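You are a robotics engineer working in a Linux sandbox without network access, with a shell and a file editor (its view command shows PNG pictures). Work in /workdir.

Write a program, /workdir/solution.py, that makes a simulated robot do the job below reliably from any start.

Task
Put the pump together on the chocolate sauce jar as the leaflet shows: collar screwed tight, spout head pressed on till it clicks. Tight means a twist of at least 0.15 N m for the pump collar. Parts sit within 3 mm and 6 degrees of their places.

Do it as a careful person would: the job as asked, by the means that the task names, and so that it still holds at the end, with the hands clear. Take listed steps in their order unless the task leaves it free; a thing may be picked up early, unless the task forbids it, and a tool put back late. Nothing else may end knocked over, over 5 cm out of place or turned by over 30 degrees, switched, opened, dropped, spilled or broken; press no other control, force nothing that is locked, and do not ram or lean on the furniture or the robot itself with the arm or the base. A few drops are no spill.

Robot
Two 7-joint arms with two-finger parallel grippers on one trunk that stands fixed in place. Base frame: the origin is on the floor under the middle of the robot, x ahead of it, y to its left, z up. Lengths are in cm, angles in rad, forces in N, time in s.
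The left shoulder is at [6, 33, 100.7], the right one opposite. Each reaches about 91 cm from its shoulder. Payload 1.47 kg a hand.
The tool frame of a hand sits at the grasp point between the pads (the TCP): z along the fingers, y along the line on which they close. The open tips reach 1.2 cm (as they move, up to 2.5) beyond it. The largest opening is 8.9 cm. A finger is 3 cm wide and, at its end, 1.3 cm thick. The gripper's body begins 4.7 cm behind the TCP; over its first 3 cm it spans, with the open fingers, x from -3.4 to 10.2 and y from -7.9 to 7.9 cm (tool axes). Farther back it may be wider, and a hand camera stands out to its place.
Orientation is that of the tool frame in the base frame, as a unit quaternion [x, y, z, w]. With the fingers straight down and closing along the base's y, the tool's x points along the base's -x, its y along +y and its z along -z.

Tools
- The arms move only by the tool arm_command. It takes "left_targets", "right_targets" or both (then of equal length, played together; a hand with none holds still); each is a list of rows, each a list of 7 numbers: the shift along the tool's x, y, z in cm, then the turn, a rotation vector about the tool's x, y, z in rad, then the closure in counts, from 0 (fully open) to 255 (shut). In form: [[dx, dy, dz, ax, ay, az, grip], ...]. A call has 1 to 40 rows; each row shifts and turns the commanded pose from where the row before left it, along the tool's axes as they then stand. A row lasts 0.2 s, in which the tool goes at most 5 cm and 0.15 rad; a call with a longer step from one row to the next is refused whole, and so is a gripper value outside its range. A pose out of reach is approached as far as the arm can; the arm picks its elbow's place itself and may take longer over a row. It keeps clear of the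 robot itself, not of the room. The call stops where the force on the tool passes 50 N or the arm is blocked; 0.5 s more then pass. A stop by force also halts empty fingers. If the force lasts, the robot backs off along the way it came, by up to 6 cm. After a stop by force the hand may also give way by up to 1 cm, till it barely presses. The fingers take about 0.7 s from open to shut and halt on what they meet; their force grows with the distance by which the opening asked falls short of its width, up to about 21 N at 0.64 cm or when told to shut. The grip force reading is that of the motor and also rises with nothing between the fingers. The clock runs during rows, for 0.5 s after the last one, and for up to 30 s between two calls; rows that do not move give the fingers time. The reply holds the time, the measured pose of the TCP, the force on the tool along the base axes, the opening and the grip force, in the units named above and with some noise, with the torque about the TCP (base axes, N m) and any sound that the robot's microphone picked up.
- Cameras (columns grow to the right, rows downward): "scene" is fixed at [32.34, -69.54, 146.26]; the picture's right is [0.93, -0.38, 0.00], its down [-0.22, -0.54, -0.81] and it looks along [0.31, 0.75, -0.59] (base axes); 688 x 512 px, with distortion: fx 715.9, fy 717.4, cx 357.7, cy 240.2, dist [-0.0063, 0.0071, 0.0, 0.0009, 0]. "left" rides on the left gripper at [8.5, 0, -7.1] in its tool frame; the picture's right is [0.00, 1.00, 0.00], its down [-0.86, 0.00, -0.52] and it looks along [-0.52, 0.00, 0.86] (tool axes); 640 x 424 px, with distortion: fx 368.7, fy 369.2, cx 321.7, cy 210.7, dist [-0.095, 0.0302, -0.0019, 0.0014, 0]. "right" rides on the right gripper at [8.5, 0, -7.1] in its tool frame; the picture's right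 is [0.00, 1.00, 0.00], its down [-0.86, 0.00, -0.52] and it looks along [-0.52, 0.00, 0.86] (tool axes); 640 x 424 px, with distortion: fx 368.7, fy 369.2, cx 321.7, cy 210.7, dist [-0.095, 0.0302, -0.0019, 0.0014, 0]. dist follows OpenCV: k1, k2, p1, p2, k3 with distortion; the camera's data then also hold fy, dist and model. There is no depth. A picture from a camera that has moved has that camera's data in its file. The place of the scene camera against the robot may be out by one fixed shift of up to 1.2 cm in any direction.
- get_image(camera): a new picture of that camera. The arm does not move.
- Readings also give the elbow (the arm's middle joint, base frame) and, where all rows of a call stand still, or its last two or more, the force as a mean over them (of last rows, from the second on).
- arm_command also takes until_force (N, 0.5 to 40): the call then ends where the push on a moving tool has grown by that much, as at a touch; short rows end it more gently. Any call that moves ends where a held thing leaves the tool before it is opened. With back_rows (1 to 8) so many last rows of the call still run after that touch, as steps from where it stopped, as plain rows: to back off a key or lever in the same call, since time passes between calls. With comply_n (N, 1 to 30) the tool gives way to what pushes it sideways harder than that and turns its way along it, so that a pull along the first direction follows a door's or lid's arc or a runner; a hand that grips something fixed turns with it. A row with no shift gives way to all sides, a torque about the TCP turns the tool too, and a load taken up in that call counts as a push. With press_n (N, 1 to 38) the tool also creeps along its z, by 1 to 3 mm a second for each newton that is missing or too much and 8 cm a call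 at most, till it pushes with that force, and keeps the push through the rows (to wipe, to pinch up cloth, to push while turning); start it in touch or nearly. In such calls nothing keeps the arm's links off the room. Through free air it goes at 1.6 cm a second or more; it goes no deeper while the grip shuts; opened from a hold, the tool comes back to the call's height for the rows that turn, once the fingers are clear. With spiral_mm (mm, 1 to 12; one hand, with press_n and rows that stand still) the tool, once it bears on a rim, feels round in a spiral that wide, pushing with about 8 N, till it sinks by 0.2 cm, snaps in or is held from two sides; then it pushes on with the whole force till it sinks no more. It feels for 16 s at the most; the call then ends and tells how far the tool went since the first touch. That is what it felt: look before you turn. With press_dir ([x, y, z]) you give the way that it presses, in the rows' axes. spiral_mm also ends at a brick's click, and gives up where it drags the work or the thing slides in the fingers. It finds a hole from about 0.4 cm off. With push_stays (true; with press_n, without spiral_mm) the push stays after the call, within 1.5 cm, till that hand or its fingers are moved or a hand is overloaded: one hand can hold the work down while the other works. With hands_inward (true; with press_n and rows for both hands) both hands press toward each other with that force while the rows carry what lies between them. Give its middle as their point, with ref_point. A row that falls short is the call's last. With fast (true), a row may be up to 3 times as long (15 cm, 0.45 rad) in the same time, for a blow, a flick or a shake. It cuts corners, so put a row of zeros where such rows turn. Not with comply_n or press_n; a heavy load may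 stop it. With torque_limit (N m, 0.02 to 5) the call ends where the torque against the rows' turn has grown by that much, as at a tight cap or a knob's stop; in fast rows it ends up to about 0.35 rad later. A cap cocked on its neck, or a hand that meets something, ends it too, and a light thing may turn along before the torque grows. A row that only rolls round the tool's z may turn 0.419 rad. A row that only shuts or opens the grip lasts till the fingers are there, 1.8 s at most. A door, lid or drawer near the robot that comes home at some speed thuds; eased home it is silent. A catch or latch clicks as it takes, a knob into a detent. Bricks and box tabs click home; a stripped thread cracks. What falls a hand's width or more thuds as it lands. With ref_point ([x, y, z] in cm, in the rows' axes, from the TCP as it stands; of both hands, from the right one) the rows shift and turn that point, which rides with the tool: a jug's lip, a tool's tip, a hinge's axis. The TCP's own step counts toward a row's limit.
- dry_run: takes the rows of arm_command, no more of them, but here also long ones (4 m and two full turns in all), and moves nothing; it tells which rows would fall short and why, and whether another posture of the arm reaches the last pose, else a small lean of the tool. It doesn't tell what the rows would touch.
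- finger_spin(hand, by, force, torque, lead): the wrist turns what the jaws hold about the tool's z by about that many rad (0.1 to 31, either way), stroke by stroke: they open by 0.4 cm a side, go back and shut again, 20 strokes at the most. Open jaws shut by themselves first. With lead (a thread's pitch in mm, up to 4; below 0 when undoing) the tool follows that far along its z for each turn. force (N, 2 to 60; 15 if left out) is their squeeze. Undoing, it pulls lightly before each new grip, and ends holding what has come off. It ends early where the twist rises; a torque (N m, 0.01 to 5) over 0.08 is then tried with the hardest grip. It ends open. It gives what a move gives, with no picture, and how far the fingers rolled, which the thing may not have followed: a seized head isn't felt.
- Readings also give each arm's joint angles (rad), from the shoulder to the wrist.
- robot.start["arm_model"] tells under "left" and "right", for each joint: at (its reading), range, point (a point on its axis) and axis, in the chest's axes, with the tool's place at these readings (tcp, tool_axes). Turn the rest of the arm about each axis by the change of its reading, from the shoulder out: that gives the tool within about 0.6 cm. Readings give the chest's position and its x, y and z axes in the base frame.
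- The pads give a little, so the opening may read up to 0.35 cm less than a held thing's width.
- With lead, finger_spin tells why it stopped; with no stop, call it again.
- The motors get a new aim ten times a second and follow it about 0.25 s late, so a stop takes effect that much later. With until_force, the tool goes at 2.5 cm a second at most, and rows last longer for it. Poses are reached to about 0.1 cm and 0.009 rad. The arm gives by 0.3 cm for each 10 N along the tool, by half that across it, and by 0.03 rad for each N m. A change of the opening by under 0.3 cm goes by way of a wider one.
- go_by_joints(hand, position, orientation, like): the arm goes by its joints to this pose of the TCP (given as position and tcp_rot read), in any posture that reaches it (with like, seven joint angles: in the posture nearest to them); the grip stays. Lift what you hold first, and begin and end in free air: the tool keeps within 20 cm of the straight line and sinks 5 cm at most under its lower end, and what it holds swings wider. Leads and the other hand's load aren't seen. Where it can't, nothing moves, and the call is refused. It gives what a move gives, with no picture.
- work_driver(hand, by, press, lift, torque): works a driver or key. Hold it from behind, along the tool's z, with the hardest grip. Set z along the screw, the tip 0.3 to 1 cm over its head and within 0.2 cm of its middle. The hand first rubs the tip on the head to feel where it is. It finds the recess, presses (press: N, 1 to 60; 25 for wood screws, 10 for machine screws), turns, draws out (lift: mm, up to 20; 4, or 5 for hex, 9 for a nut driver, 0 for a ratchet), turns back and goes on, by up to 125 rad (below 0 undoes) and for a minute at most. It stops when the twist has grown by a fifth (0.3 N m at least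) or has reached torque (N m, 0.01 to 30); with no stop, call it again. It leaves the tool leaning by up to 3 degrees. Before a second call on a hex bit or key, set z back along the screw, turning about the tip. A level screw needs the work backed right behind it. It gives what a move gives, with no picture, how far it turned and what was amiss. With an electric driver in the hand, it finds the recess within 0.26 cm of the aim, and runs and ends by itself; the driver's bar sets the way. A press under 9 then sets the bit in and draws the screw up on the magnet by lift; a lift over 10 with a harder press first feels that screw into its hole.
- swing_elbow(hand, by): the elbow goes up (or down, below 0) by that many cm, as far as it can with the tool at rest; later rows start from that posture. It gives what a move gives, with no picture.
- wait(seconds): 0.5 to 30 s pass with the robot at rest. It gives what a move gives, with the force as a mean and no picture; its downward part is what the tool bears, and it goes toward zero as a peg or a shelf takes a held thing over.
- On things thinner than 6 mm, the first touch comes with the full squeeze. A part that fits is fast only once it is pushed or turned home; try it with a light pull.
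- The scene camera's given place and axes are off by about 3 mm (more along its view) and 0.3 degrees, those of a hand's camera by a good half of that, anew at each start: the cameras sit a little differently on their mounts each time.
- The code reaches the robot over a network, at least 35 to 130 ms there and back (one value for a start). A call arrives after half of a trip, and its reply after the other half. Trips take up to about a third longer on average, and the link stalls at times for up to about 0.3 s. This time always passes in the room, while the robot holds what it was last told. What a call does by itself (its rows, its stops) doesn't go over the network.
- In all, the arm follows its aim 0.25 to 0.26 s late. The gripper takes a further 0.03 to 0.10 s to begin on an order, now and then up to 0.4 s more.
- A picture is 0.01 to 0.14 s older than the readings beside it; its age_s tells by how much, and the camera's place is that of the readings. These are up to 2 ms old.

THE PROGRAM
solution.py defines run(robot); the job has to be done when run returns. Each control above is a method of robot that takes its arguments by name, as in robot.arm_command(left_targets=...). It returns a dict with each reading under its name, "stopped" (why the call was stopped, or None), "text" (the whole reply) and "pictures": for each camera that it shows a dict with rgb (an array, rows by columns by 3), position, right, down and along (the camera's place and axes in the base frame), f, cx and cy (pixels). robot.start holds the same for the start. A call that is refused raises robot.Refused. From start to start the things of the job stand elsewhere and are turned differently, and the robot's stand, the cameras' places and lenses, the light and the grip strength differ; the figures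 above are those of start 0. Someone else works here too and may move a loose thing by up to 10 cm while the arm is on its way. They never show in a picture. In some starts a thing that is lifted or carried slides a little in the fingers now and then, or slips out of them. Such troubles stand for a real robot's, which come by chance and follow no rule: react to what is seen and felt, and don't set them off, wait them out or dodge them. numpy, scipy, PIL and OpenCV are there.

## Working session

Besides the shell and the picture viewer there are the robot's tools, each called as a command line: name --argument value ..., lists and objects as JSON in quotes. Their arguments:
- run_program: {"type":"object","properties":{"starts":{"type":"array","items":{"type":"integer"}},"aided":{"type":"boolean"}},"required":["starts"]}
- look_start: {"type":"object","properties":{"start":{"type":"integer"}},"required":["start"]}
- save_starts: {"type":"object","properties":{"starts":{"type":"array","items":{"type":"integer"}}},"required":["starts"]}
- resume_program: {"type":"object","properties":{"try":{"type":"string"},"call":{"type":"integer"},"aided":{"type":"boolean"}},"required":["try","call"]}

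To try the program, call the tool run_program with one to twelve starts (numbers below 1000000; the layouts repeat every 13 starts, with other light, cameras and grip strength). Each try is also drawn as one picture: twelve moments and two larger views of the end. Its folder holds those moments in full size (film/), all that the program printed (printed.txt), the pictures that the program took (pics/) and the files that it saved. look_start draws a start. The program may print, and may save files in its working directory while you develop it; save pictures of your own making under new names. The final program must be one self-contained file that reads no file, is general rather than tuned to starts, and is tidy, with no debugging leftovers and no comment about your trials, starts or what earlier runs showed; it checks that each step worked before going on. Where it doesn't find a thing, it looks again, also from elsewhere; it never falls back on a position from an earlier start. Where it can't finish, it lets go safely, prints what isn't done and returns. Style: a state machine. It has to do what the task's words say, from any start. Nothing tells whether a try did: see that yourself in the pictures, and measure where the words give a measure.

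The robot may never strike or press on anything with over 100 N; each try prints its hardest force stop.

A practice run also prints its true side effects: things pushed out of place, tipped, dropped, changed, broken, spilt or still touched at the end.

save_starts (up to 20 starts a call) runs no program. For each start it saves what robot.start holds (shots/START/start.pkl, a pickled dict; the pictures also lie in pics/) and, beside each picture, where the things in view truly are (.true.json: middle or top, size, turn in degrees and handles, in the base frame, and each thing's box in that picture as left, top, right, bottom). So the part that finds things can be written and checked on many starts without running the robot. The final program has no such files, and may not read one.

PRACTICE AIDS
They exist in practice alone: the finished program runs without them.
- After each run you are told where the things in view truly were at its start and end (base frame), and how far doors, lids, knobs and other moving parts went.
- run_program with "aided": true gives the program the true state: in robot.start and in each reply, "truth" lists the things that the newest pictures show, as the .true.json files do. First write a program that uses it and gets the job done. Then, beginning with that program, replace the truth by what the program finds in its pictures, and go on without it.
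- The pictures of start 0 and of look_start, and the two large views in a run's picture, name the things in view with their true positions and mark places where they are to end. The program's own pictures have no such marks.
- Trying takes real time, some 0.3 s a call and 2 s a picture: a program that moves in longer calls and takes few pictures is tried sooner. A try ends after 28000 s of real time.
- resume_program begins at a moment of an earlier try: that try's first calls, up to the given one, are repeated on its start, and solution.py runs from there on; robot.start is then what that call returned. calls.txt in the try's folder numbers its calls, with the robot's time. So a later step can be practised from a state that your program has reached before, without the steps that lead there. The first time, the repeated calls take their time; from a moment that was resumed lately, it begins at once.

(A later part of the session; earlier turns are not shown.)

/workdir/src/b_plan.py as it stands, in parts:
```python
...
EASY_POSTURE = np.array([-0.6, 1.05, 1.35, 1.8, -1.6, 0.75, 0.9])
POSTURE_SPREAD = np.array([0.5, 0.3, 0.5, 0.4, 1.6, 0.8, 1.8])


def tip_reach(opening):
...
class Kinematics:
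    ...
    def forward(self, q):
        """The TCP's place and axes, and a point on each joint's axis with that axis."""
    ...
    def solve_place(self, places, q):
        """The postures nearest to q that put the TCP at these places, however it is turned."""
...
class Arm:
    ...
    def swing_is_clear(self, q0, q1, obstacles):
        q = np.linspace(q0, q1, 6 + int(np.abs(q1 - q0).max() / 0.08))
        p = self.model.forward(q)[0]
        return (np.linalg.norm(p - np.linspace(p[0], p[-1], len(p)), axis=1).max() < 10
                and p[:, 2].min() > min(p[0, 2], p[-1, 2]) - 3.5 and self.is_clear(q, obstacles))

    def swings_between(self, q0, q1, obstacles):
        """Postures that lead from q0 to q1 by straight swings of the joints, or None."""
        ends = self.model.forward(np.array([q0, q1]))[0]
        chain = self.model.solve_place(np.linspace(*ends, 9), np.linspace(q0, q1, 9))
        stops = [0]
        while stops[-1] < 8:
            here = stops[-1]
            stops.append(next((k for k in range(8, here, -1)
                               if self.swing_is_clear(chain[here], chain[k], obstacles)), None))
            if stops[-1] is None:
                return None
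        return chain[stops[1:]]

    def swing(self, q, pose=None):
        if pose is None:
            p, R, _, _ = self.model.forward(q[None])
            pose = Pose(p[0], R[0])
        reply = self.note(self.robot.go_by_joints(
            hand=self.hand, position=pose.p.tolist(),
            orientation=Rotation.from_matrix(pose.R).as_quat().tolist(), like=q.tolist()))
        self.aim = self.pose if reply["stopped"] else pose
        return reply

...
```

```bash
cd /workdir && cat dev.py proto.py mock.py mont.py crop.py cam.py tab.py
```

```text
import pickle, time
np.set_printoptions(precision=2,suppress=True,linewidth=220)
class Spy:
    """Development wrapper: logs calls and pictures."""
    def __init__(s,robot):
        s.r=robot; s.start=robot.start; s.Refused=robot.Refused; s.log=[]; s.truth={}; s.state={}; s.n=0; s.tag=''; s.see(robot.start)
    def see(s,o):
        s.state.update({k:v for k,v in o.items() if k not in('pictures','text','arm_model','truth')})
        for t in o.get('truth') or []: s.truth[t['name']]=t
    def __getattr__(s,name):
        def call(**k):
            t0=time.process_time()
            try: o=getattr(s.r,name)(**k)
            except s.Refused as e: print('   !! refused',name,e); raise
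            if name!='dry_run': s.n+=1
            s.see(o)
            extra=[l for l in o['text'].split('\n') if not l.startswith(('left_','right_','chest','clock','left joints allow','right joints allow'))]
            if name=='get_image':
                p=dict(o['pictures'][k['camera']]); p.update(tag=s.tag,cam=k['camera'],state=dict(s.state),truth=dict(s.truth),seen=[t['name'] for t in o.get('truth') or []],call=s.n); s.log.append(p)
                print(f'  #{s.n} pic',len(s.log)-1,k['camera'],s.tag,*[(t['name'][-6:],t['centre'],t['yaw'],t['tilt']) for t in o.get('truth') or [] if t['name'][-3:] not in('ard','jar') and t['centre'][2]>79.1])
            elif name!='dry_run':
                h=k.get('hand') or ('left' if 'left_targets' in k else 'right')
                R=Rotation.from_quat(o[h+'_tcp_rot']).as_matrix(); opt={a:b for a,b in k.items() if a not in('left_targets','right_targets','hand','position','orientation','like')}
                print(f'  #{s.n} t={o["clock"]}',name[:5],h[0],len(k.get(h+'_targets',[])),opt or '',np.array(o[h+'_position']),'az %.1f tilt %.1f'%(heading(R[:,1])+90,lean(R[:,2],-UP)),'F',o[h+'_wrist_force'],'M',o[h+'_moment'],'w',o[h+'_width'],o[h+'_gripper_force'],*(['q',np.array(o[h+'_joint angles'])] if name[0]=='g' else []),*extra)
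            return o
        return call
    def save(s):
        import cv2
        for p in s.log: p['png']=cv2.imencode('.png',p.pop('rgb'))[1]
        pickle.dump({'log':s.log,'start':{k:v for k,v in s.start.items() if k!='pictures'}},open('log.pkl','wb'))
Z=74.8
def frame(a):
    a=unit(a); u=unit(-UP+a*a[2]); return np.c_[u,np.cross(a,u),a]
def run(robot):
    spy=Spy(robot)
    try: job(spy)
    finally: spy.save()
def setup(r):
    rd=dict(r.start); A={h:Arm(r,h,rd) for h in HANDS}; A['left'].other=A['right']; A['right'].other=A['left']
    for a in A.values(): a.closure=255 if a.reading('gripper_force')>8 else int(round(255*(1-a.opening/8.89)))
    return A
def job(r):
    A=setup(r); L,R_=A['left'],A['right']
    J=np.array([69.5,6,88.7]); obs=Obstacles(Z,95,[(J-UP*13.9,J,5.6),(np.array([62.5,20,Z]),np.array([62.5,20,83.3]),1.)])
    def go(a,*poses):
        t=time.process_time(); assert a.travel(list(poses),obs); print('plan time',time.process_time()-t)
    def pic(c,tag): r.tag=tag; r.get_image(camera=c)
    def park(a): go(a,Pose([58,a.model.side*32,104],tool_axes(-10*a.model.side,30)))
    def watch(a):
        R=tool_axes(-70*a.model.side,90); go(a,Pose(J-15*R[:,2]+UP*7,R))
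    park(L); park(R_); pic('right',''); pic('left','')
    t=r.truth['pump barrel']; an=np.radians(t['yaw']-90); P=frame(np.array([np.cos(an),np.sin(an),0.052]))
    fl=np.array(t['centre'])+P[:,2]*5.65; a=R_
    R=P@tool_axes(15,95); g=Pose(fl-R[:,2]*1.2,R); print(R[:,2],obs.gap(placed(hand_spheres(6),g.p[None],g.R[None])),obs.gap(placed(hand_spheres(3.6),g.p[None],g.R[None])))
    R=P@tool_axes(0,95); g=Pose(fl-R[:,2]*1.4-P[:,2]*2.5,R); print(R[:,2],obs.gap(placed(hand_spheres(5),g.p[None],g.R[None])),obs.gap(placed(hand_spheres(3.6),g.p[None],g.R[None])))
    go(a,g.raised(7),g); a.grip(5); pic('right','pregrasp')
    a.move(g,step=1,until_force=8); pic('right','at grasp'); a.grip(0); pic('right','gripped')
    a.move(g.raised(6)); pic('right','lifted')
    a.load=np.array([[*(g.inverse().apply(fl-P[:,2]*d)),1.8] for d in(0,3,6,9,11)])
    R=tool_axes(25,95); g=Pose(J+UP*11-R[:,2]*1.4,R)
    go(a,g.raised(2),g.raised(-9)); watch(L); a.move(g); pic('right','over'); pic('left','over')
    a.move(g.raised(-8.9),step=1,until_force=6); pic('right','in'); pic('left','in')
    a.grip(6); a.load=a.load[:0]; pic('left','released'); a.move(g.raised(-3)); pic('right','after')
    park(L); park(a); watch(R_)
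    F=J+UP*1.0; a=L
    s=r.truth['pump spring']['centre']; R=tool_axes(-20,45); g=Pose([s[0],s[1],Z+4.6],R)
    go(a,g.raised(7),g); a.grip(4.5); pic('left','pregrasp')
    a.move(g,step=1,until_force=8); pic('left','at grasp'); a.grip(0); pic('left','gripped')
    a.move(g.raised(8)); pic('left','lifted'); a.move(g.raised(20))
    g=Pose(F+UP*5.6,R); a.move(g.raised(4),g); pic('left','over'); pic('right','over')
    a.move(g.raised(-2.5),step=.3,until_force=3); pic('left','in'); pic('right','in')
    a.grip(4.5); pic('left','released'); a.move(g.raised(4)); pic('left','after'); pic('right','after')
    s=r.truth['pump plunger']['centre']; g=Pose([s[0],s[1],Z+8.0],R)
    a.move(g.raised(17),g.raised(6)); pic('left','pregrasp')
    a.move(g,step=1,until_force=8); pic('left','at grasp'); a.grip(0); pic('left','gripped')
    a.move(g.raised(2),step=.5); a.move(g.raised(8)); pic('left','lifted'); a.move(g.raised(20))
    g=Pose(F+UP*9,R); a.move(g.raised(4),g); pic('left','over'); pic('right','over')
    a.move(g.raised(-6),step=.3,until_force=3,still=3); pic('left','in'); pic('right','in')
    a.grip(4.5); pic('left','released'); a.move(g.raised(4)); pic('left','after'); pic('right','after')
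import json
class Mock:
    class Refused(Exception): pass
    def __init__(s,i):
        s.start=pickle.load(open(f'/workdir/shots/{i}/start.pkl','rb')); s.k={h:Kinematics(s.start,h) for h in HANDS}
        T={}
        for c in ['scene','left','right']:
            for t in json.load(open(f'/workdir/shots/{i}/pics/000_{c}.true.json'))['things']: T[t['name']]=t
        s.start['truth']=list(T.values()); s.T=T
        s.q={h:np.array(s.start[h+'_joint angles']) for h in HANDS}; s.w={h:8.89 for h in HANDS}; s.clock=0
    def reply(s):
        o={'stopped':None,'text':'','clock':round(s.clock,1),'pictures':{}}
        for h in HANDS:
            p,R,_,_=s.k[h].forward(s.q[h][None])
            o.update({h+'_position':p[0],h+'_tcp_rot':Rotation.from_matrix(R[0]).as_quat(),h+'_joint angles':s.q[h],h+'_width':round(s.w[h],2),h+'_wrist_force':[0,0,0],h+'_moment':[0,0,0],h+'_gripper_force':0})
        return o
    def arm_command(s,**k):
        h='left' if 'left_targets' in k else 'right'; p,R,_,_=s.k[h].forward(s.q[h][None]); P=Pose(p[0],R[0])
        for r in k[h+'_targets']:
            P=P@Pose(r[:3],rotation(r[3:6])); q,ok=s.k[h].solve(P,s.q[h][None],4); s.q[h]=q[0]; s.clock+=.2; s.w[h]=8.89*(1-r[6]/255)
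            if not ok[0]: print('   !! short',h,P.p,q)
        s.clock+=.5; return s.reply()
    def go_by_joints(s,hand,position,orientation,like):
        s.clock+=.4+1.3*np.abs(s.q[hand]-like).max(); s.q[hand]=np.array(like); return s.reply()
    def get_image(s,camera):
        o=s.reply(); o['pictures']={camera:dict(s.start['pictures'][camera])}; return o
import pickle,sys,numpy as np,cv2
def load(d):
    L=pickle.load(open(d+'/log.pkl','rb'))
    if isinstance(L,dict):
        L=L['log']
        for p in L: p['rgb']=cv2.imdecode(p.pop('png'),1)
    return L
def mont(ims,out,cols=2,scale=1,labels=None):
    h=max(i.shape[0] for i in ims); w=max(i.shape[1] for i in ims); rows=-(-len(ims)//cols)
    W=np.zeros((rows*h,cols*w,3),np.uint8)
    for j,im in enumerate(ims):
        im=np.ascontiguousarray(im).copy()
        if labels is not None: cv2.putText(im,str(labels[j]),(4,int(14/min(scale,1))),0,0.45/min(scale,1),(0,255,0),1 if scale>.7 else 2)
        W[(j//cols)*h:(j//cols)*h+im.shape[0],(j%cols)*w:(j%cols)*w+im.shape[1]]=im
    if scale!=1: W=cv2.resize(W,None,fx=scale,fy=scale,interpolation=cv2.INTER_AREA if scale<1 else cv2.INTER_CUBIC)
    cv2.imwrite(out,W[:,:,::-1])
if __name__=='__main__':
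    L=load(sys.argv[1]); idx=list(map(int,sys.argv[3:])); n=len(idx)
    mont([L[i]['rgb'] for i in idx],sys.argv[2],cols=2 if n<=4 else 3,scale=1 if n<=4 else .7,labels=[f"{i} {L[i]['cam']} {L[i]['tag']}" for i in idx])
import pickle,sys,numpy as np,cv2
from mont import mont,load
L=load(sys.argv[1])
ims=[];lab=[]
for a in sys.argv[3:]:
    v=a.split(','); i,x,y,r=map(int,v[:4]); g=float(v[4]) if len(v)>4 else 1
    im=cv2.getRectSubPix(L[i]['rgb'],(2*r,2*r),(x-.5,y-.5)); im=(255*(im/255.)**g).astype(np.uint8)
    ims.append(cv2.resize(im,(440,440),interpolation=cv2.INTER_CUBIC)); lab.append(a)
mont(ims,sys.argv[2],cols=3,labels=lab)
import numpy as np,cv2,pickle
from scipy.spatial.transform import Rotation as Rot
np.set_printoptions(precision=2,suppress=True,linewidth=200)
def proj(p,X):
    X=np.asarray(X,float); d=X-p['position']; z=d@p['along']; x=d@p['right']/z; y=d@p['down']/z
    k1,k2,p1,p2,k3=p['dist']; r=x*x+y*y; g=1+r*(k1+r*(k2+r*k3))
    return np.stack([p['f']*(x*g+2*p1*x*y+p2*(r+2*x*x))+p['cx'],p['fy']*(y*g+p1*(r+2*y*y)+2*p2*x*y)+p['cy']],-1)
def pose(l,h): return np.array(l['state'][h+'_position']),Rot.from_quat(l['state'][h+'_tcp_rot']).as_matrix()
def rect(l,o,u,v,ur,vr,s=24,g=1,grid=2):
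    U,V=np.meshgrid(np.arange(ur[0],ur[1],1/s),np.arange(vr[0],vr[1],1/s))
    m=proj(l,o+U[...,None]*u+V[...,None]*v).astype(np.float32)
    im=cv2.remap(l['rgb'],m[...,0],m[...,1],cv2.INTER_CUBIC); im=(255*(im/255.)**g).astype(np.uint8)
    ov=im.copy()
    for a in np.arange(np.ceil(ur[0]/grid)*grid,ur[1],grid):
        x=int(round((a-ur[0])*s)); cv2.line(ov,(x,0),(x,im.shape[0]),(0,255,0) if a else (255,0,0),1); cv2.putText(im,'%g'%a,(x+2,im.shape[0]-4),0,.4,(255,255,0),1)
    for a in np.arange(np.ceil(vr[0]/grid)*grid,vr[1],grid):
        y=int(round((a-vr[0])*s)); cv2.line(ov,(0,y),(im.shape[1],y),(0,255,0) if a else (255,0,0),1); cv2.putText(im,'%g'%a,(2,y-2),0,.4,(255,255,0),1)
    return cv2.addWeighted(im,.7,ov,.3,0)
import json,pickle,sys
for i in map(int,sys.argv[1:]):
    T={}
    for c in ['scene','left','right']:
        for t in json.load(open(f'shots/{i}/pics/000_{c}.true.json'))['things']: T[t['name']]=t
    s=pickle.load(open(f'shots/{i}/start.pkl','rb'))
    print('==',i,'L',s['left_position'],s['left_tcp_rot'],'R',s['right_position'],s['right_tcp_rot'],'scene',s['pictures']['scene']['position'],s['pictures']['scene']['f'],s['pictures']['left']['f'], s['chest position'])
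    for k,t in sorted(T.items()): print('  ',k.ljust(22),t['centre'],t['size'],t['yaw'],t['tilt'],t['foot_top_z'])
```

View /workdir/start0/pics/000_scene.png

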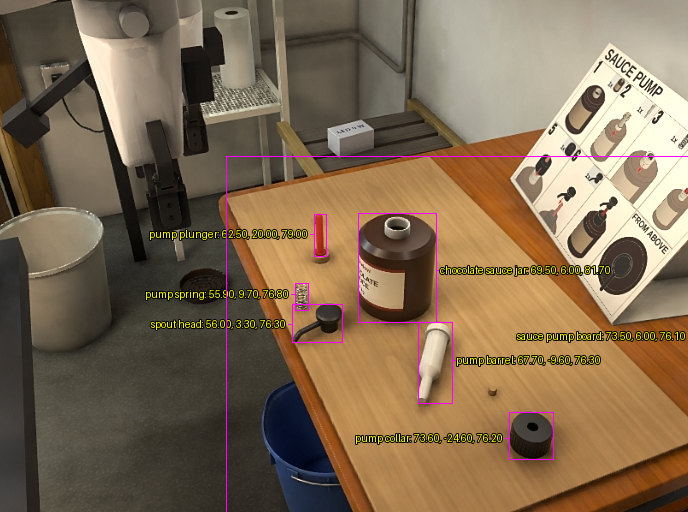

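```bash
cd /workdir && python3 tab.py 0 1 2 3 4 5 6 7 8 9 10 11 12 | grep -v -E "leaflet|shelf" | cut -c1-170; cat p2.py; ls runs
```

```text
== 0 L [43.71, 15.12, 104.35] [0.0, 1.0, 0.0, 0.0] R [37.2, -12.22, 112.38] [0.0, 1.0, 0.0, 0.0] scene [ 32.34 -69.54 146.26] 715.9 368.7 [0.0, -0.01, 100.72]
   chocolate sauce jar    [69.5, 6.0, 81.7] [11.2, 11.2, 13.9] -90.0 0 [74.8, 88.7]
   pump barrel            [67.7, -9.6, 76.3] [3.6, 3.6, 12.3] 143.0 87 [74.1, 78.5]
   pump collar            [73.6, -24.6, 76.2] [4.8, 4.8, 2.9] -16.0 0 [74.8, 77.7]
   pump plunger           [62.5, 20.0, 79.0] [2.0, 2.0, 8.5] -90.0 0 [74.8, 83.3]
   pump spring            [55.9, 9.7, 76.8] [1.8, 1.8, 4.0] -17.0 0 [74.8, 78.8]
   sauce pump board       [73.5, 6.0, 76.1] [76.0, 42.0, 4.2] -90.0 0 [74.0, 78.2]
   spout head             [56.0, 3.3, 76.3] [3.8, 8.2, 3.1] -75.0 0 [74.8, 77.9]
== 1 L [33.27, 20.66, 112.55] [0.0, 1.0, 0.0, 0.0] R [37.54, -11.15, 107.2] [0.0, 1.0, 0.0, 0.0] scene [ 39.98  56.51 157.99] 661.8 368.7 [0.02, 0.02, 100.69]
   pump barrel            [69.2, 30.6, 76.3] [3.6, 3.6, 12.3] -115.0 87 [74.1, 78.5]
   pump collar            [61.6, 12.2, 76.2] [4.8, 4.8, 2.9] -50.0 0 [74.8, 77.7]
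   pump plunger           [67.5, 15.0, 79.0] [2.0, 2.0, 8.5] -90.0 0 [74.8, 83.3]
   pump spring            [68.4, 19.3, 76.8] [1.8, 1.8, 4.0] -32.0 0 [74.8, 78.8]
   spout head             [65.7, -25.6, 76.3] [3.8, 8.2, 3.1] -11.0 0 [74.8, 77.9]
== 2 L [35.25, 17.02, 109.46] [0.0, 1.0, 0.0, 0.0] R [44.2, -13.74, 105.64] [0.0, 1.0, 0.0, 0.0] scene [ 43.66  78.27 145.65] 625.3 368.7 [-0.02, 0.02, 100.69]
   chocolate sauce jar    [74.5, 6.0, 81.7] [11.2, 11.2, 13.9] -90.0 0 [74.8, 88.7]
   pump barrel            [62.0, 26.6, 76.3] [3.6, 3.6, 12.3] -122.0 87 [74.1, 78.5]
   pump collar            [71.9, -19.2, 76.2] [4.8, 4.8, 2.9] -12.0 0 [74.8, 77.7]
   pump plunger           [67.5, 20.0, 79.0] [2.0, 2.0, 8.5] -90.0 0 [74.8, 83.3]
   pump spring            [61.0, 19.5, 76.8] [1.8, 1.8, 4.0] 99.0 0 [74.8, 78.8]
   spout head             [62.1, 5.5, 76.3] [3.8, 8.2, 3.1] 110.0 0 [74.8, 77.9]
== 3 L [40.05, 23.2, 104.2] [0.0, 1.0, 0.0, 0.001] R [43.24, -16.51, 104.56] [0.0, 1.0, 0.0, 0.0] scene [ 29.25  64.96 199.14] 715.9 368.7 [0.0, -0.0, 100.69]
   chocolate sauce jar    [69.5, 1.0, 81.7] [11.2, 11.2, 13.9] -90.0 0 [74.8, 88.7]
   pump barrel            [67.8, 27.6, 76.3] [3.6, 3.6, 12.3] 44.0 87 [74.1, 78.5]
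   pump collar            [56.9, -2.2, 76.2] [4.8, 4.8, 2.9] 125.0 0 [74.8, 77.7]
   pump plunger           [62.5, 15.0, 79.0] [2.0, 2.0, 8.5] -90.0 0 [74.8, 83.3]
   pump spring            [55.1, 10.4, 76.8] [1.8, 1.8, 4.0] 111.0 0 [74.8, 78.8]
   spout head             [63.0, -25.1, 76.3] [3.8, 8.2, 3.1] -132.0 0 [74.8, 77.9]
== 4 L [36.82, 13.33, 111.68] [0.0, 1.0, 0.0, 0.0] R [42.2, -19.04, 106.73] [0.0, 1.0, 0.0, 0.001] scene [ 28.83  53.23 141.76] 696.3 368.7 [0.0, -0.0, 100.7]
   chocolate sauce jar    [69.5, 1.0, 81.7] [11.2, 11.2, 13.9] -90.0 0 [74.8, 88.7]
   pump barrel            [57.0, -4.8, 76.3] [3.6, 3.6, 12.3] -168.0 87 [74.1, 78.5]
   pump collar            [68.7, -18.8, 76.2] [4.8, 4.8, 2.9] 135.0 0 [74.8, 77.7]
   pump plunger           [62.5, 15.0, 79.0] [2.0, 2.0, 8.5] -90.0 0 [74.8, 83.3]
   pump spring            [74.1, 10.5, 76.8] [1.8, 1.8, 4.0] 99.0 0 [74.8, 78.8]
   spout head             [71.7, -30.8, 76.3] [3.8, 8.2, 3.1] -92.0 0 [74.8, 77.9]
== 5 L [38.06, 9.2, 113.76] [0.0, 1.0, 0.0, 0.0] R [40.44, -22.5, 107.53] [0.0, 1.0, 0.0, 0.0] scene [ 40.2   74.08 190.6 ] 715.9 368.7 [0.0, 0.0, 100.71]
   chocolate sauce jar    [69.5, -4.0, 81.7] [11.2, 11.2, 13.9] -90.0 0 [74.8, 88.7]
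   pump barrel            [57.0, -8.5, 76.2] [3.6, 3.6, 12.3] -75.0 90 [74.0, 78.5]
   pump collar            [66.7, -25.4, 76.2] [4.8, 4.8, 2.9] -136.0 0 [74.8, 77.7]
   pump plunger           [62.5, 10.0, 79.0] [2.0, 2.0, 8.5] -90.0 0 [74.8, 83.3]
   pump spring            [59.0, 26.9, 76.8] [1.8, 1.8, 4.0] -86.0 0 [74.8, 78.8]
   spout head             [55.8, -23.2, 76.3] [3.8, 8.2, 3.1] -177.0 0 [74.8, 77.9]
== 6 L [37.48, 27.18, 113.67] [0.0, 1.0, 0.0, 0.0] R [38.66, -6.25, 106.5] [0.0, 1.0, 0.0, 0.0] scene [ 45.72 -46.18 145.39] 677.2 368.7 [0.01, -0.0, 100.7]
   pump barrel            [63.3, 46.8, 76.3] [3.6, 3.6, 12.3] -58.0 87 [74.1, 78.5]
   pump collar            [77.8, 1.4, 76.2] [4.8, 4.8, 2.9] 52.0 0 [74.8, 77.7]
   pump plunger           [62.5, 30.0, 79.0] [2.0, 2.0, 8.5] -90.0 0 [74.8, 83.3]
   pump spring            [74.8, 36.9, 76.8] [1.8, 1.8, 4.0] -3.0 0 [74.8, 78.8]
   spout head             [69.8, -7.9, 76.3] [3.8, 8.2, 3.1] 90.0 0 [74.8, 77.9]
== 7 L [48.46, 42.99, 108.42] [0.0, 1.0, 0.0, 0.0] R [38.59, -6.63, 109.47] [0.0, 1.0, 0.0, 0.0] scene [ 51.78 -39.16 159.31] 715.9 368.7 [0.01, -0.0, 100.7]
   pump barrel            [68.3, 34.4, 76.3] [3.6, 3.6, 12.3] 148.0 86 [73.4, 79.2]
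   pump collar            [81.3, -7.3, 76.2] [4.8, 4.8, 2.9] -165.0 0 [74.8, 77.7]
   pump plunger           [62.5, 25.0, 79.0] [2.0, 2.0, 8.5] -90.0 0 [74.8, 83.3]
   pump spring            [58.2, 18.8, 76.8] [1.8, 1.8, 4.0] 135.0 0 [74.8, 78.8]
   spout head             [56.0, 8.8, 76.3] [3.8, 8.2, 3.1] -92.0 0 [74.8, 77.9]
== 8 L [35.48, 16.6, 109.71] [0.0, 1.0, 0.0, 0.0] R [41.07, -21.33, 107.67] [0.0, 1.0, 0.0, 0.0] scene [ 50.24 -51.25 162.99] 683.1 368.7 [0.02, -0.01, 100.69]
   pump barrel            [63.7, -1.2, 76.3] [3.6, 3.6, 12.3] -151.0 87 [74.1, 78.5]
   pump collar            [73.0, -9.8, 76.2] [4.8, 4.8, 2.9] 88.0 0 [74.8, 77.7]
   pump plunger           [67.5, 15.0, 79.0] [2.0, 2.0, 8.5] -90.0 0 [74.8, 83.3]
   pump spring            [61.6, 15.1, 76.8] [1.8, 1.8, 4.0] 160.0 0 [74.8, 78.8]
   spout head             [63.7, -12.3, 76.3] [3.8, 8.2, 3.1] 102.0 0 [74.8, 77.9]
== 9 L [42.02, 19.39, 107.42] [0.0, 1.0, 0.0, 0.0] R [37.45, -11.44, 111.26] [0.0, 1.0, 0.0, 0.0] scene [ 36.23  65.48 153.08] 691.8 368.7 [-0.01, -0.0, 100.71]
   chocolate sauce jar    [69.5, -4.0, 81.7] [11.2, 11.2, 13.9] -90.0 0 [74.8, 88.7]
   pump barrel            [69.9, 27.0, 76.3] [3.6, 3.6, 12.3] 122.0 87 [74.1, 78.5]
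   pump collar            [55.1, -12.0, 76.2] [4.8, 4.8, 2.9] 46.0 0 [74.8, 77.7]
   pump plunger           [62.5, 10.0, 79.0] [2.0, 2.0, 8.5] -90.0 0 [74.8, 83.3]
   pump spring            [70.3, 7.5, 76.8] [1.8, 1.8, 4.0] 18.0 0 [74.8, 78.8]
   spout head             [71.0, -19.3, 76.3] [3.8, 8.2, 3.1] 175.0 0 [74.8, 77.9]
== 10 L [44.68, 67.19, 102.06] [0.0, 1.0, 0.0, 0.0] R [35.72, -16.07, 110.85] [0.0, 1.0, 0.0, 0.0] scene [ 34.94 -87.66 178.51] 715.9 368.7 [0.01, -0.0, 100.69]
   pump barrel            [73.6, 21.2, 76.3] [3.6, 3.6, 12.3] -123.0 87 [74.1, 78.5]
   pump collar            [59.0, -19.0, 76.2] [4.8, 4.8, 2.9] 139.0 0 [74.8, 77.7]
   pump plunger           [62.5, 10.0, 79.0] [2.0, 2.0, 8.5] -90.0 0 [74.8, 83.3]
   pump spring            [60.7, 15.0, 76.8] [1.8, 1.8, 4.0] -13.0 0 [74.8, 78.8]
   spout head             [69.2, -34.0, 76.3] [3.8, 8.2, 3.1] 96.0 0 [74.8, 77.9]
== 11 L [42.71, 17.81, 105.7] [0.0, 1.0, 0.0, 0.0] R [35.92, -15.6, 108.7] [0.0, 1.0, 0.0, 0.0] scene [ 32.29 -97.78 152.96] 715.9 368.7 [-0.01, 0.0, 100.71]
   chocolate sauce jar    [69.5, -4.0, 81.7] [11.2, 11.2, 13.9] -90.0 0 [74.8, 88.7]
   pump barrel            [57.4, -3.8, 76.3] [3.6, 3.6, 12.3] -180.0 87 [74.1, 78.5]
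   pump collar            [73.3, -19.0, 76.2] [4.8, 4.8, 2.9] -118.0 0 [74.8, 77.7]
   pump plunger           [62.5, 10.0, 79.0] [2.0, 2.0, 8.5] -90.0 0 [74.8, 83.3]
   pump spring            [67.2, 25.9, 76.8] [1.8, 1.8, 4.0] -35.0 0 [74.8, 78.8]
   spout head             [56.2, -21.4, 76.3] [3.8, 8.2, 3.1] 51.0 0 [74.8, 77.9]
== 12 L [36.71, 13.62, 112.71] [0.0, 1.0, 0.0, 0.0] R [41.16, -21.14, 108.61] [0.0, 1.0, 0.0, 0.0] scene [ 61.37  60.31 150.2 ] 572.5 368.7 [-0.02, -0.0, 100.7]
   pump barrel            [61.6, 3.3, 76.2] [3.6, 3.6, 12.3] -80.0 91 [73.9, 78.5]
   pump collar            [71.1, -15.1, 76.2] [4.8, 4.8, 2.9] -109.0 0 [74.8, 77.7]
   pump plunger           [67.5, 10.0, 79.0] [2.0, 2.0, 8.5] -90.0 0 [74.8, 83.3]
   pump spring            [64.5, -4.6, 76.8] [1.8, 1.8, 4.0] -178.0 0 [74.8, 78.8]
   spout head             [75.0, -25.8, 76.3] [3.8, 8.2, 3.1] 105.0 0 [74.8, 77.9]
def job(r):
    A=setup(r); L,a=A['left'],A['right']
    q0=a.q; q1=np.array([-0.13,1.38,1.33,1.74,-0.07,-1.18,-1.24])
    ends=a.model.forward(np.array([q0,q1]))[0]
    for s in np.linspace(0,1,7)[1:]:
        q=q0+(q1-q0)*s; print('ask',q,a.model.forward(q[None])[0],a.model.forward(q[None])[2][0,[3,5]])
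        try: a.swing(q)
        except r.Refused: pass
002_start0
003_start0
004_start0
005_start0
006_start0
007_start0
008_start0
009_start0
010_start0
```

```bash
cd /workdir && python3 - <<'E'
s=open('src/b_plan.py').read()
old=s[s.index("    def swings_between"):s.index("    def swing(self, q, pose=None)")]
new='''    def swings_between(self, q0, q1, obstacles):
        """Postures that lead from q0 to q1 by short straight swings of the joints, or None."""
        ends = self.model.forward(np.array([q0, q1]))[0]
        count = 2 + int(np.abs((q1 - q0) / LONGEST_SWING).max())
        direct = np.linspace(q0, q1, count)
        for chain in (self.model.solve_place(np.linspace(*ends, count), direct), direct):
            if all(self.swing_is_clear(a, b, obstacles) for a, b in zip(chain, chain[1:])):
                return chain[1:]
        return None

'''
s=s.replace(old,new).replace("POSTURE_SPREAD = np.array([0.5, 0.3, 0.5, 0.4, 1.6, 0.8, 1.8])\n","POSTURE_SPREAD = np.array([0.5, 0.3, 0.5, 0.4, 1.6, 0.8, 1.8])\nLONGEST_SWING = np.array([0.3, 0.3, 0.3, 0.3, 0.4, 0.3, 0.6])\n")
s=s.replace("q = np.linspace(q0, q1, 6 + int(np.abs(q1 - q0).max() / 0.08))","q = np.linspace(q0, q1, 3 + int(np.abs(q1 - q0).max() / 0.1))")
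open('src/b_plan.py','w').write(s)
E
cat src/a_geometry.py src/b_plan.py dev.py proto.py > solution.py; cat solution.py mock.py > /tmp/m.py; echo 'job(Spy(Mock(0)))' >> /tmp/m.py; python3 /tmp/m.py | grep -v "pic " | grep -v go_by | cut -c1-130 | tail -50
```

```text
  #9 t=8.2 arm_c l 1  [ 58.  32. 104.] az -10.0 tilt 30.0 F [0, 0, 0] M [0, 0, 0] w 8.86 0 
plan time 0.4541276219999999
  #10 t=13.3 arm_c r 23  [ 58.03 -32.02 104.02] az 10.0 tilt 30.0 F [0, 0, 0] M [0, 0, 0] w 8.89 0 
plan time 0.37870739600000025
[-0.12  0.26 -0.96] [-0.05] [-0.09]
[ 0.08  0.11 -0.99] [0.33] [0.33]
  #17 t=16.9 arm_c r 1  [69.48 -7.24 84.85] az 53.0 tilt 8.0 F [0, 0, 0] M [0, 0, 0] w 8.89 0 
plan time 0.43673817500000034
  #18 t=17.6 arm_c r 1  [69.48 -7.24 84.85] az 53.0 tilt 8.0 F [0, 0, 0] M [0, 0, 0] w 4.99 0 
  #20 t=19.5 arm_c r 7 {'until_force': 8} [69.48 -7.24 77.85] az 53.0 tilt 8.0 F [0, 0, 0] M [0, 0, 0] w 4.99 0 
  #22 t=20.2 arm_c r 1  [69.48 -7.24 77.85] az 53.0 tilt 8.0 F [0, 0, 0] M [0, 0, 0] w 0.0 0 
  #24 t=21.1 arm_c r 2  [69.48 -7.24 83.85] az 53.0 tilt 8.0 F [0, 0, 0] M [0, 0, 0] w 0.0 0 
  #26 t=23.2 arm_c r 8  [69.48 -7.24 99.85] az 53.0 tilt 8.0 F [0, 0, 0] M [0, 0, 0] w 0.0 0 
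  #36 t=30.9 arm_c r 1  [ 68.24   5.41 101.58] az 25.0 tilt 95.0 F [0, 0, 0] M [0, 0, 0] w 0.0 0 
plan time 1.09825837
  #45 t=37.7 arm_c l 1  [64.37 20.1  95.7 ] az -70.0 tilt 90.0 F [0, 0, 0] M [0, 0, 0] w 8.86 0 
plan time 0.3689920659999997
  #46 t=38.4 arm_c r 1  [68.24  5.41 99.58] az 25.0 tilt 95.0 F [0, 0, 0] M [0, 0, 0] w 0.0 0 
  #49 t=40.7 arm_c r 9 {'until_force': 6} [68.24  5.41 90.68] az 25.0 tilt 95.0 F [0, 0, 0] M [0, 0, 0] w 0.0 0 
  #52 t=41.4 arm_c r 1  [68.24  5.41 90.68] az 25.0 tilt 95.0 F [0, 0, 0] M [0, 0, 0] w 6.0 0 
  #54 t=42.3 arm_c r 2  [68.24  5.41 96.58] az 25.0 tilt 95.0 F [0, 0, 0] M [0, 0, 0] w 6.0 0 
  #64 t=49.1 arm_c l 1  [ 58.  32. 104.] az -10.0 tilt 30.0 F [0, 0, 0] M [0, 0, 0] w 8.86 0 
plan time 0.3547612019999997
  #73 t=56.2 arm_c r 1  [ 58. -32. 104.] az 10.0 tilt 30.0 F [0, 0, 0] M [0, 0, 0] w 6.0 0 
plan time 0.3538356580000004
  #80 t=61.7 arm_c r 1  [64.37 -8.1  95.7 ] az 70.0 tilt 90.0 F [0, 0, 0] M [0, 0, 0] w 6.0 0 
plan time 0.3285112520000002
  #81 t=64.4 arm_c l 11  [55.9  9.7 86.4] az -20.0 tilt 45.0 F [0, 0, 0] M [0, 0, 0] w 8.86 0 
plan time 0.299561937
  #82 t=65.1 arm_c l 1  [55.9  9.7 86.4] az -20.0 tilt 45.0 F [0, 0, 0] M [0, 0, 0] w 4.5 0 
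  #84 t=67.0 arm_c l 7 {'until_force': 8} [55.9  9.7 79.4] az -20.0 tilt 45.0 F [0, 0, 0] M [0, 0, 0] w 4.5 0 
  #86 t=67.7 arm_c l 1  [55.9  9.7 79.4] az -20.0 tilt 45.0 F [0, 0, 0] M [0, 0, 0] w 0.0 0 
  #88 t=68.8 arm_c l 3  [55.9  9.7 87.4] az -20.0 tilt 45.0 F [0, 0, 0] M [0, 0, 0] w 0.0 0 
  #90 t=70.1 arm_c l 4  [55.9  9.7 99.4] az -20.0 tilt 45.0 F [0, 0, 0] M [0, 0, 0] w 0.0 0 
  #91 t=72.0 arm_c l 7  [69.5  6.  95.3] az -20.0 tilt 45.0 F [0, 0, 0] M [0, 0, 0] w 0.0 0 
  #94 t=74.3 arm_c l 9 {'until_force': 3} [69.5  6.  92.8] az -20.0 tilt 45.0 F [0, 0, 0] M [0, 0, 0] w 0.0 0 
  #97 t=75.0 arm_c l 1  [69.5  6.  92.8] az -20.0 tilt 45.0 F [0, 0, 0] M [0, 0, 0] w 4.5 0 
  #99 t=76.1 arm_c l 3  [69.5  6.  99.3] az -20.0 tilt 45.0 F [0, 0, 0] M [0, 0, 0] w 4.5 0 
  #102 t=78.6 arm_c l 10  [62.5 20.  88.8] az -20.0 tilt 45.0 F [0, 0, 0] M [0, 0, 0] w 4.5 0 
  #104 t=80.3 arm_c l 6 {'until_force': 8} [62.5 20.  82.8] az -20.0 tilt 45.0 F [0, 0, 0] M [0, 0, 0] w 4.5 0 
  #106 t=81.0 arm_c l 1  [62.5 20.  82.8] az -20.0 tilt 45.0 F [0, 0, 0] M [0, 0, 0] w 0.0 0 
  #108 t=82.3 arm_c l 4  [62.5 20.  84.8] az -20.0 tilt 45.0 F [0, 0, 0] M [0, 0, 0] w 0.0 0 
  #109 t=83.2 arm_c l 2  [62.5 20.  90.8] az -20.0 tilt 45.0 F [0, 0, 0] M [0, 0, 0] w 0.0 0 
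  #111 t=84.5 arm_c l 4  [ 62.5  20.  102.8] az -20.0 tilt 45.0 F [0, 0, 0] M [0, 0, 0] w 0.0 0 
  #112 t=86.6 arm_c l 8  [69.5  6.  98.7] az -20.0 tilt 45.0 F [0, 0, 0] M [0, 0, 0] w 0.0 0 
  #115 t=91.7 arm_c l 23 {'until_force': 3} [69.5  6.  92.7] az -20.0 tilt 45.0 F [0, 0, 0] M [0, 0, 0] w 0.0 0 
  #118 t=92.4 arm_c l 1  [69.5  6.  92.7] az -20.0 tilt 45.0 F [0, 0, 0] M [0, 0, 0] w 4.5 0 
  #120 t=93.7 arm_c l 4  [ 69.5   6.  102.7] az -20.0 tilt 45.0 F [0, 0, 0] M [0, 0, 0] w 4.5 0 
```

run_program --starts '[0]' --aided true

```text
start 0: the program ran to its end; ended at 124 s after 114 calls; force stops 0; side effects: none; picture: runs/011_start0/film.png
truly, at the start (base frame, cm): pump barrel middle [67.7, -9.6, 76.3], turned 143.0 degrees; pump spring middle [55.9, 9.7, 76.8], turned -17.0 degrees; pump plunger middle [62.5, 20.0, 79.0], turned -90.0 degrees; pump collar middle [73.6, -24.6, 76.2], turned -16.0 degrees; spout head middle [56.0, 3.3, 76.3], turned -75.0 degrees; chocolate sauce jar middle [69.5, 6.0, 81.7], turned -90.0 degrees; sauce pump board middle [73.5, 6.0, 76.1], turned -90.0 degrees
truly, at the end (base frame, cm): pump barrel middle [69.4, 5.9, 83.7], turned 120.0 degrees; pump plunger middle [69.4, 5.8, 91.0], turned -90.0 degrees; pump collar middle [73.6, -24.6, 76.2], turned -16.0 degrees; spout head middle [56.0, 3.3, 76.3], turned -75.0 degrees; chocolate sauce jar middle [69.5, 6.0, 81.7], turned -90.0 degrees; sauce pump board middle [73.5, 6.0, 76.1], turned -90.0 degrees
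1.13 21.0
  #99 pic 25 left gripped ('barrel', [69.5, 6.0, 83.6], 120.0, 0) ('spring', [69.5, 5.9, 84.7], -13.0, 0)
  #100 t=113.2 arm_c l 4  [62.39 19.98 84.74] az -20.0 tilt 45.1 F [-0.8, -0.4, 0.8] M [0.04, -0.03, 0.0] w 1.13 20.9
  #101 t=114.2 arm_c l 2  [62.34 19.95 90.6 ] az -20.0 tilt 45.0 F [0.2, -0.1, -0.2] M [-0.04, 0.01, -0.03] w 1.13 20.7
  #102 pic 26 left lifted ('barrel', [69.5, 6.0, 83.6], 120.0, 0) ('spring', [69.5, 5.9, 84.7], -13.0, 0) ('lunger', [62.3, 19.9, 87.0], -90.0, 0)
  #103 t=115.6 arm_c l 4  [ 62.39  19.98 102.67] az -19.9 tilt 45.0 F [-0.4, 0.6, -0.2] M [0.02, 0.02, 0.01] w 1.13 20.9
  #104 t=117.8 arm_c l 8  [69.38  5.95 98.81] az -20.0 tilt 45.0 F [0.1, 0.9, 0.0] M [0.02, 0.04, 0.0] w 1.13 20.4
  #105 pic 27 left over ('barrel', [69.5, 6.0, 83.6], 120.0, 0) ('spring', [69.5, 5.9, 84.7], -13.0, 0) ('lunger', [69.4, 6.0, 95.2], -90.0, 0) ('eaflet', [110.4, 8.0, 87.3], -101.0, 0)
  #106 pic 28 right over ('barrel', [69.5, 6.0, 83.6], 120.0, 0) ('spring', [69.5, 5.9, 84.7], -13.0, 0) ('lunger', [69.4, 6.0, 95.2], -90.0, 0) ('eaflet', [110.4, 8.0, 87.3], -101.0, 0)
  #107 t=121.7 arm_c l 23 {'until_force': 3} [69.46  5.9  94.58] az -20.0 tilt 45.0 F [-0.8, 0.3, 0.4] M [0.01, -0.02, -0.02] w 1.13 21.0 stopped in row 16 (left hand): the force on the tool changed by as much as was asked; the commanded pose now lies on the row's line, as far along as the tool got
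  #108 pic 29 left in ('barrel', [69.4, 5.9, 83.7], 120.0, 0) ('spring', [69.4, 5.9, 84.7], -13.0, 0) ('lunger', [69.4, 5.9, 91.0], -90.0, 0) ('eaflet', [110.4, 8.0, 87.3], -101.0, 0)
  #109 pic 30 right in ('barrel', [69.4, 5.9, 83.7], 120.0, 0) ('spring', [69.4, 5.9, 84.7], -13.0, 0) ('lunger', [69.4, 5.9, 91.0], -90.0, 0) ('eaflet', [110.4, 8.0, 87.3], -101.0, 0)
  #110 t=123.0 arm_c l 1  [69.47  5.9  94.58] az -19.9 tilt 45.0 F [0.2, -0.3, 0.6] M [0.02, -0.02, -0.01] w 4.46 0.1
  #111 pic 31 left released ('barrel', [69.4, 5.9, 83.7], 120.0, 0) ('spring', [69.4, 5.9, 84.7], -13.0, 0) ('lunger', [69.4, 5.8, 91.0], -90.0, 0) ('eaflet', [110.4, 8.0, 87.3], -101.0, 0)
  #112 t=124.3 arm_c l 3  [ 69.36   6.23 102.73] az -19.9 tilt 45.0 F [-0.3, 0.3, -0.7] M [-0.01, 0.01, -0.02] w 4.46 0.0
  #113 pic 32 left after ('barrel', [69.4, 5.9, 83.7], 120.0, 0) ('spring', [69.4, 5.9, 84.7], -13.0, 0) ('lunger', [69.4, 5.8, 91.0], -90.0, 0)
  #114 pic 33 right after ('barrel', [69.4, 5.9, 83.7], 120.0, 0) ('spring', [69.4, 5.9, 84.7], -13.0, 0) ('lunger', [69.4, 5.8, 91.0], -90.0, 0)
```

```bash
cd /workdir && grep -v go_by runs/011_start0/printed.txt | cut -c1-230 | sed -n 8,60p; python3 mont.py runs/011_start0 v/a.png 7 8 9 10 11 12 17 18 20
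```

```text
[ 0.08  0.11 -0.99] [0.33] [0.33]
  #17 t=24.5 arm_c r 1  [69.44 -7.27 84.85] az 52.9 tilt 8.0 F [0.4, -0.3, -0.5] M [0.0, 0.0, 0.0] w 8.89 0.0
plan time 0.44028027199999986
  #18 t=25.7 arm_c r 1  [69.44 -7.27 84.84] az 52.9 tilt 8.0 F [-0.5, -0.4, -0.4] M [0.02, -0.01, -0.02] w 5.02 0.0
  #19 pic 2 right pregrasp ('eaflet', [110.4, 8.0, 87.3], -101.0, 0)
  #20 t=29.1 arm_c r 7 {'until_force': 8} [69.37 -7.16 77.79] az 53.0 tilt 8.0 F [0.2, -0.2, -0.4] M [-0.02, -0.01, 0.02] w 5.02 0.1
  #21 pic 3 right at grasp ('eaflet', [110.4, 8.0, 87.3], -101.0, 0)
  #22 t=30.9 arm_c r 1  [69.37 -7.18 77.79] az 52.9 tilt 8.0 F [0.0, -0.2, 0.2] M [0.04, -0.01, 0.02] w 2.82 20.9
  #23 pic 4 right gripped ('eaflet', [110.4, 8.0, 87.3], -101.0, 0)
  #24 t=32.0 arm_c r 2  [69.52 -7.25 83.92] az 52.9 tilt 7.9 F [-0.8, 0.1, -1.0] M [0.02, -0.05, -0.01] w 2.82 20.7
  #25 pic 5 right lifted ('barrel', [67.7, -9.6, 82.5], 143.0, 87) ('eaflet', [110.4, 8.0, 87.3], -101.0, 0)
  #26 t=35.2 arm_c r 8  [69.46 -7.18 99.88] az 52.9 tilt 8.0 F [0.4, 0.5, -1.1] M [0.0, 0.0, -0.01] w 2.82 21.3
  #36 t=45.9 arm_c r 1  [ 68.26   5.44 101.55] az 25.3 tilt 94.9 F [-0.3, -0.7, -0.3] M [0.01, 0.02, 0.0] w 2.82 20.9
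plan time 0.8498598089999998
  #45 t=55.9 arm_c l 1  [64.39 20.1  95.74] az -69.9 tilt 89.8 F [-0.6, -0.3, -0.9] M [0.0, 0.01, 0.01] w 8.87 0.1
plan time 0.3305610310000002
  #46 t=56.7 arm_c r 1  [68.12  5.36 99.64] az 25.1 tilt 95.0 F [0.8, 0.0, -0.2] M [-0.02, 0.01, -0.04] w 2.82 21.3
  #47 pic 6 right over ('barrel', [69.3, 5.9, 96.5], 116.0, 0)
  #48 pic 7 left over ('barrel', [69.3, 5.9, 96.5], 116.0, 0)
  #49 t=61.2 arm_c r 9 {'until_force': 6} [68.19  5.44 90.53] az 25.0 tilt 95.1 F [0.5, -0.3, -1.0] M [-0.01, 0.0, 0.0] w 2.82 20.3
  #50 pic 8 right in ('barrel', [69.4, 6.0, 87.4], 116.0, 1) ('eaflet', [110.4, 8.0, 87.3], -101.0, 0)
  #51 pic 9 left in ('barrel', [69.4, 6.0, 87.5], 116.0, 1) ('eaflet', [110.4, 8.0, 87.3], -101.0, 0)
  #52 t=62.5 arm_c r 1  [68.19  5.44 90.58] az 25.1 tilt 95.1 F [0.5, -0.7, 0.1] M [-0.02, 0.02, 0.03] w 5.98 0.0
  #53 pic 10 left released ('barrel', [69.5, 6.0, 83.6], 120.0, 0) ('eaflet', [110.4, 8.0, 87.3], -101.0, 0)
  #54 t=63.6 arm_c r 2  [68.03  5.44 96.47] az 25.1 tilt 95.1 F [0.0, 0.1, 0.7] M [0.02, 0.01, -0.03] w 5.98 0.1
  #55 pic 11 right after ('barrel', [69.5, 6.0, 83.6], 120.0, 0) ('eaflet', [110.4, 8.0, 87.3], -101.0, 0)
  #64 t=73.9 arm_c l 1  [ 57.97  31.99 104.02] az -9.9 tilt 29.9 F [-0.9, 0.0, -0.1] M [-0.01, -0.01, 0.0] w 8.87 0.1
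plan time 0.3391406789999998
  #65 t=77.7 arm_c r 15  [ 57.91 -31.94 104.14] az 10.3 tilt 30.0 F [0.1, -0.7, 0.4] M [-0.01, 0.0, -0.03] w 5.98 0.0
plan time 0.2458876689999996
  #72 t=85.8 arm_c r 1  [64.35 -8.12 95.7 ] az 70.0 tilt 90.0 F [0.3, -0.4, 0.0] M [-0.02, 0.03, -0.03] w 5.98 0.0
plan time 0.3679760629999995
  #73 t=88.9 arm_c l 11  [55.9   9.59 86.54] az -19.8 tilt 44.8 F [-0.2, 0.1, 0.5] M [0.0, 0.0, -0.01] w 8.87 0.1
plan time 0.21487679999999987
  #74 t=90.0 arm_c l 1  [55.92  9.61 86.54] az -19.8 tilt 44.8 F [-0.5, -0.8, -0.5] M [0.01, -0.01, 0.01] w 4.5 0.0
  #75 pic 12 left pregrasp ('barrel', [69.5, 6.0, 83.6], 120.0, 0)
  #76 t=93.5 arm_c l 7 {'until_force': 8} [55.9   9.67 79.36] az -19.8 tilt 44.8 F [-0.2, -0.9, 0.4] M [0.0, 0.0, 0.0] w 4.5 0.1
  #77 pic 13 left at grasp ('barrel', [69.5, 6.0, 83.6], 120.0, 0)
  #78 t=94.8 arm_c l 1  [55.92  9.69 79.4 ] az -19.8 tilt 44.8 F [0.3, 0.6, 0.5] M [0.0, -0.01, -0.01] w 1.77 21.3
  #79 pic 14 left gripped ('barrel', [69.5, 6.0, 83.6], 120.0, 0)
  #80 t=96.1 arm_c l 3  [55.94  9.6  87.42] az -19.8 tilt 44.8 F [-0.9, 0.2, -0.3] M [0.02, 0.01, -0.01] w 1.77 20.8
  #81 pic 15 left lifted ('barrel', [69.5, 6.0, 83.6], 120.0, 0) ('spring', [55.9, 9.6, 84.8], -17.0, 0)
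  #82 t=97.6 arm_c l 4  [55.7   9.86 99.46] az -19.9 tilt 44.8 F [0.8, 0.1, 0.0] M [0.0, -0.02, -0.05] w 1.77 20.9
  #83 t=99.6 arm_c l 7  [69.49  5.9  95.38] az -20.0 tilt 45.1 F [0.6, -0.1, 0.9] M [0.0, -0.01, -0.02] w 1.77 21.2
  #84 pic 16 left over ('barrel', [69.5, 6.0, 83.6], 120.0, 0) ('spring', [69.4, 6.0, 92.7], -17.0, 0) ('eaflet', [110.4, 8.0, 87.3], -101.0, 0)
  #85 pic 17 right over ('barrel', [69.5, 6.0, 83.6], 120.0, 0) ('spring', [69.4, 6.0, 92.7], -17.0, 0) ('eaflet', [110.4, 8.0, 87.3], -101.0, 0)
  #86 t=102.1 arm_c l 9 {'until_force': 3} [69.53  5.91 92.77] az -19.9 tilt 45.1 F [-0.2, 0.1, -0.2] M [0.0, 0.0, -0.01] w 1.77 21.7
  #87 pic 18 left in ('barrel', [69.5, 6.0, 83.6], 120.0, 0) ('spring', [69.5, 5.9, 90.2], -17.0, 0) ('eaflet', [110.4, 8.0, 87.3], -101.0, 0)
  #88 pic 19 right in ('barrel', [69.5, 6.0, 83.6], 120.0, 0) ('spring', [69.5, 5.9, 90.2], -17.0, 0) ('eaflet', [110.4, 8.0, 87.3], -101.0, 0)
  #89 t=103.3 arm_c l 1  [69.49  5.91 92.68] az -19.9 tilt 45.0 F [0.6, -0.1, -0.9] M [-0.01, 0.02, -0.01] w 4.49 0.1
  #90 pic 20 left released ('barrel', [69.5, 6.0, 83.6], 120.0, 0) ('spring', [69.5, 5.9, 84.7], -13.0, 0) ('eaflet', [110.4, 8.0, 87.3], -101.0, 0)
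  #91 t=104.6 arm_c l 3  [69.54  6.03 99.22] az -19.9 tilt 45.0 F [0.2, 0.5, -0.4] M [0.0, -0.03, -0.04] w 4.49 0.0
  #92 pic 21 left after ('barrel', [69.5, 6.0, 83.6], 120.0, 0) ('spring', [69.5, 5.9, 84.7], -13.0, 0) ('eaflet', [110.4, 8.0, 87.3], -101.0, 0)
```

View /workdir/v/a.png

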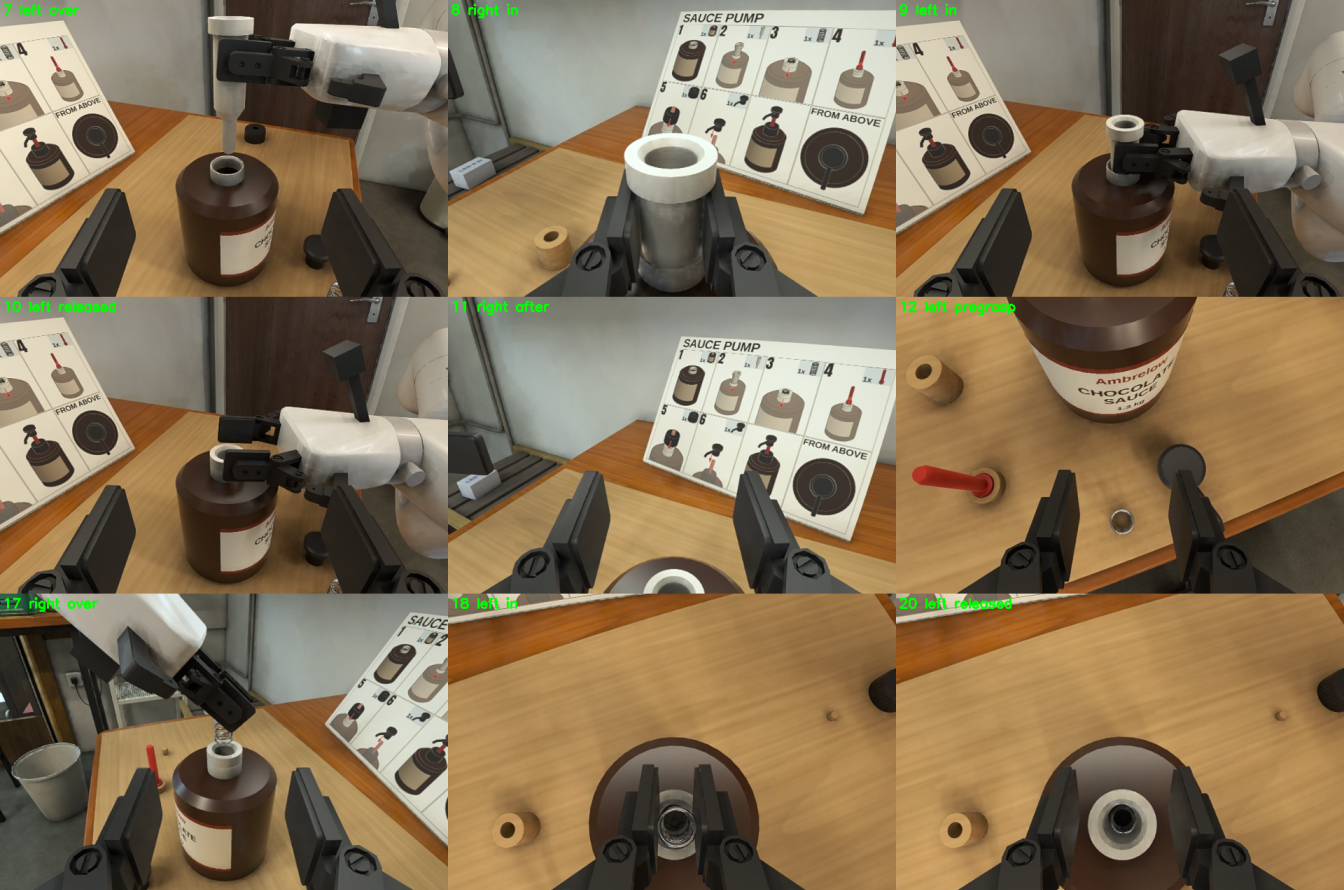

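```bash
cd /workdir && python3 mont.py runs/011_start0 v/a.png 16 21 23 25 27 28 29 32 33; tail -3 runs/011_start0/calls.txt | cut -c1-200
```

```text
112 124.3 s arm_command
113 124.4 s get_image
114 124.5 s get_image
```

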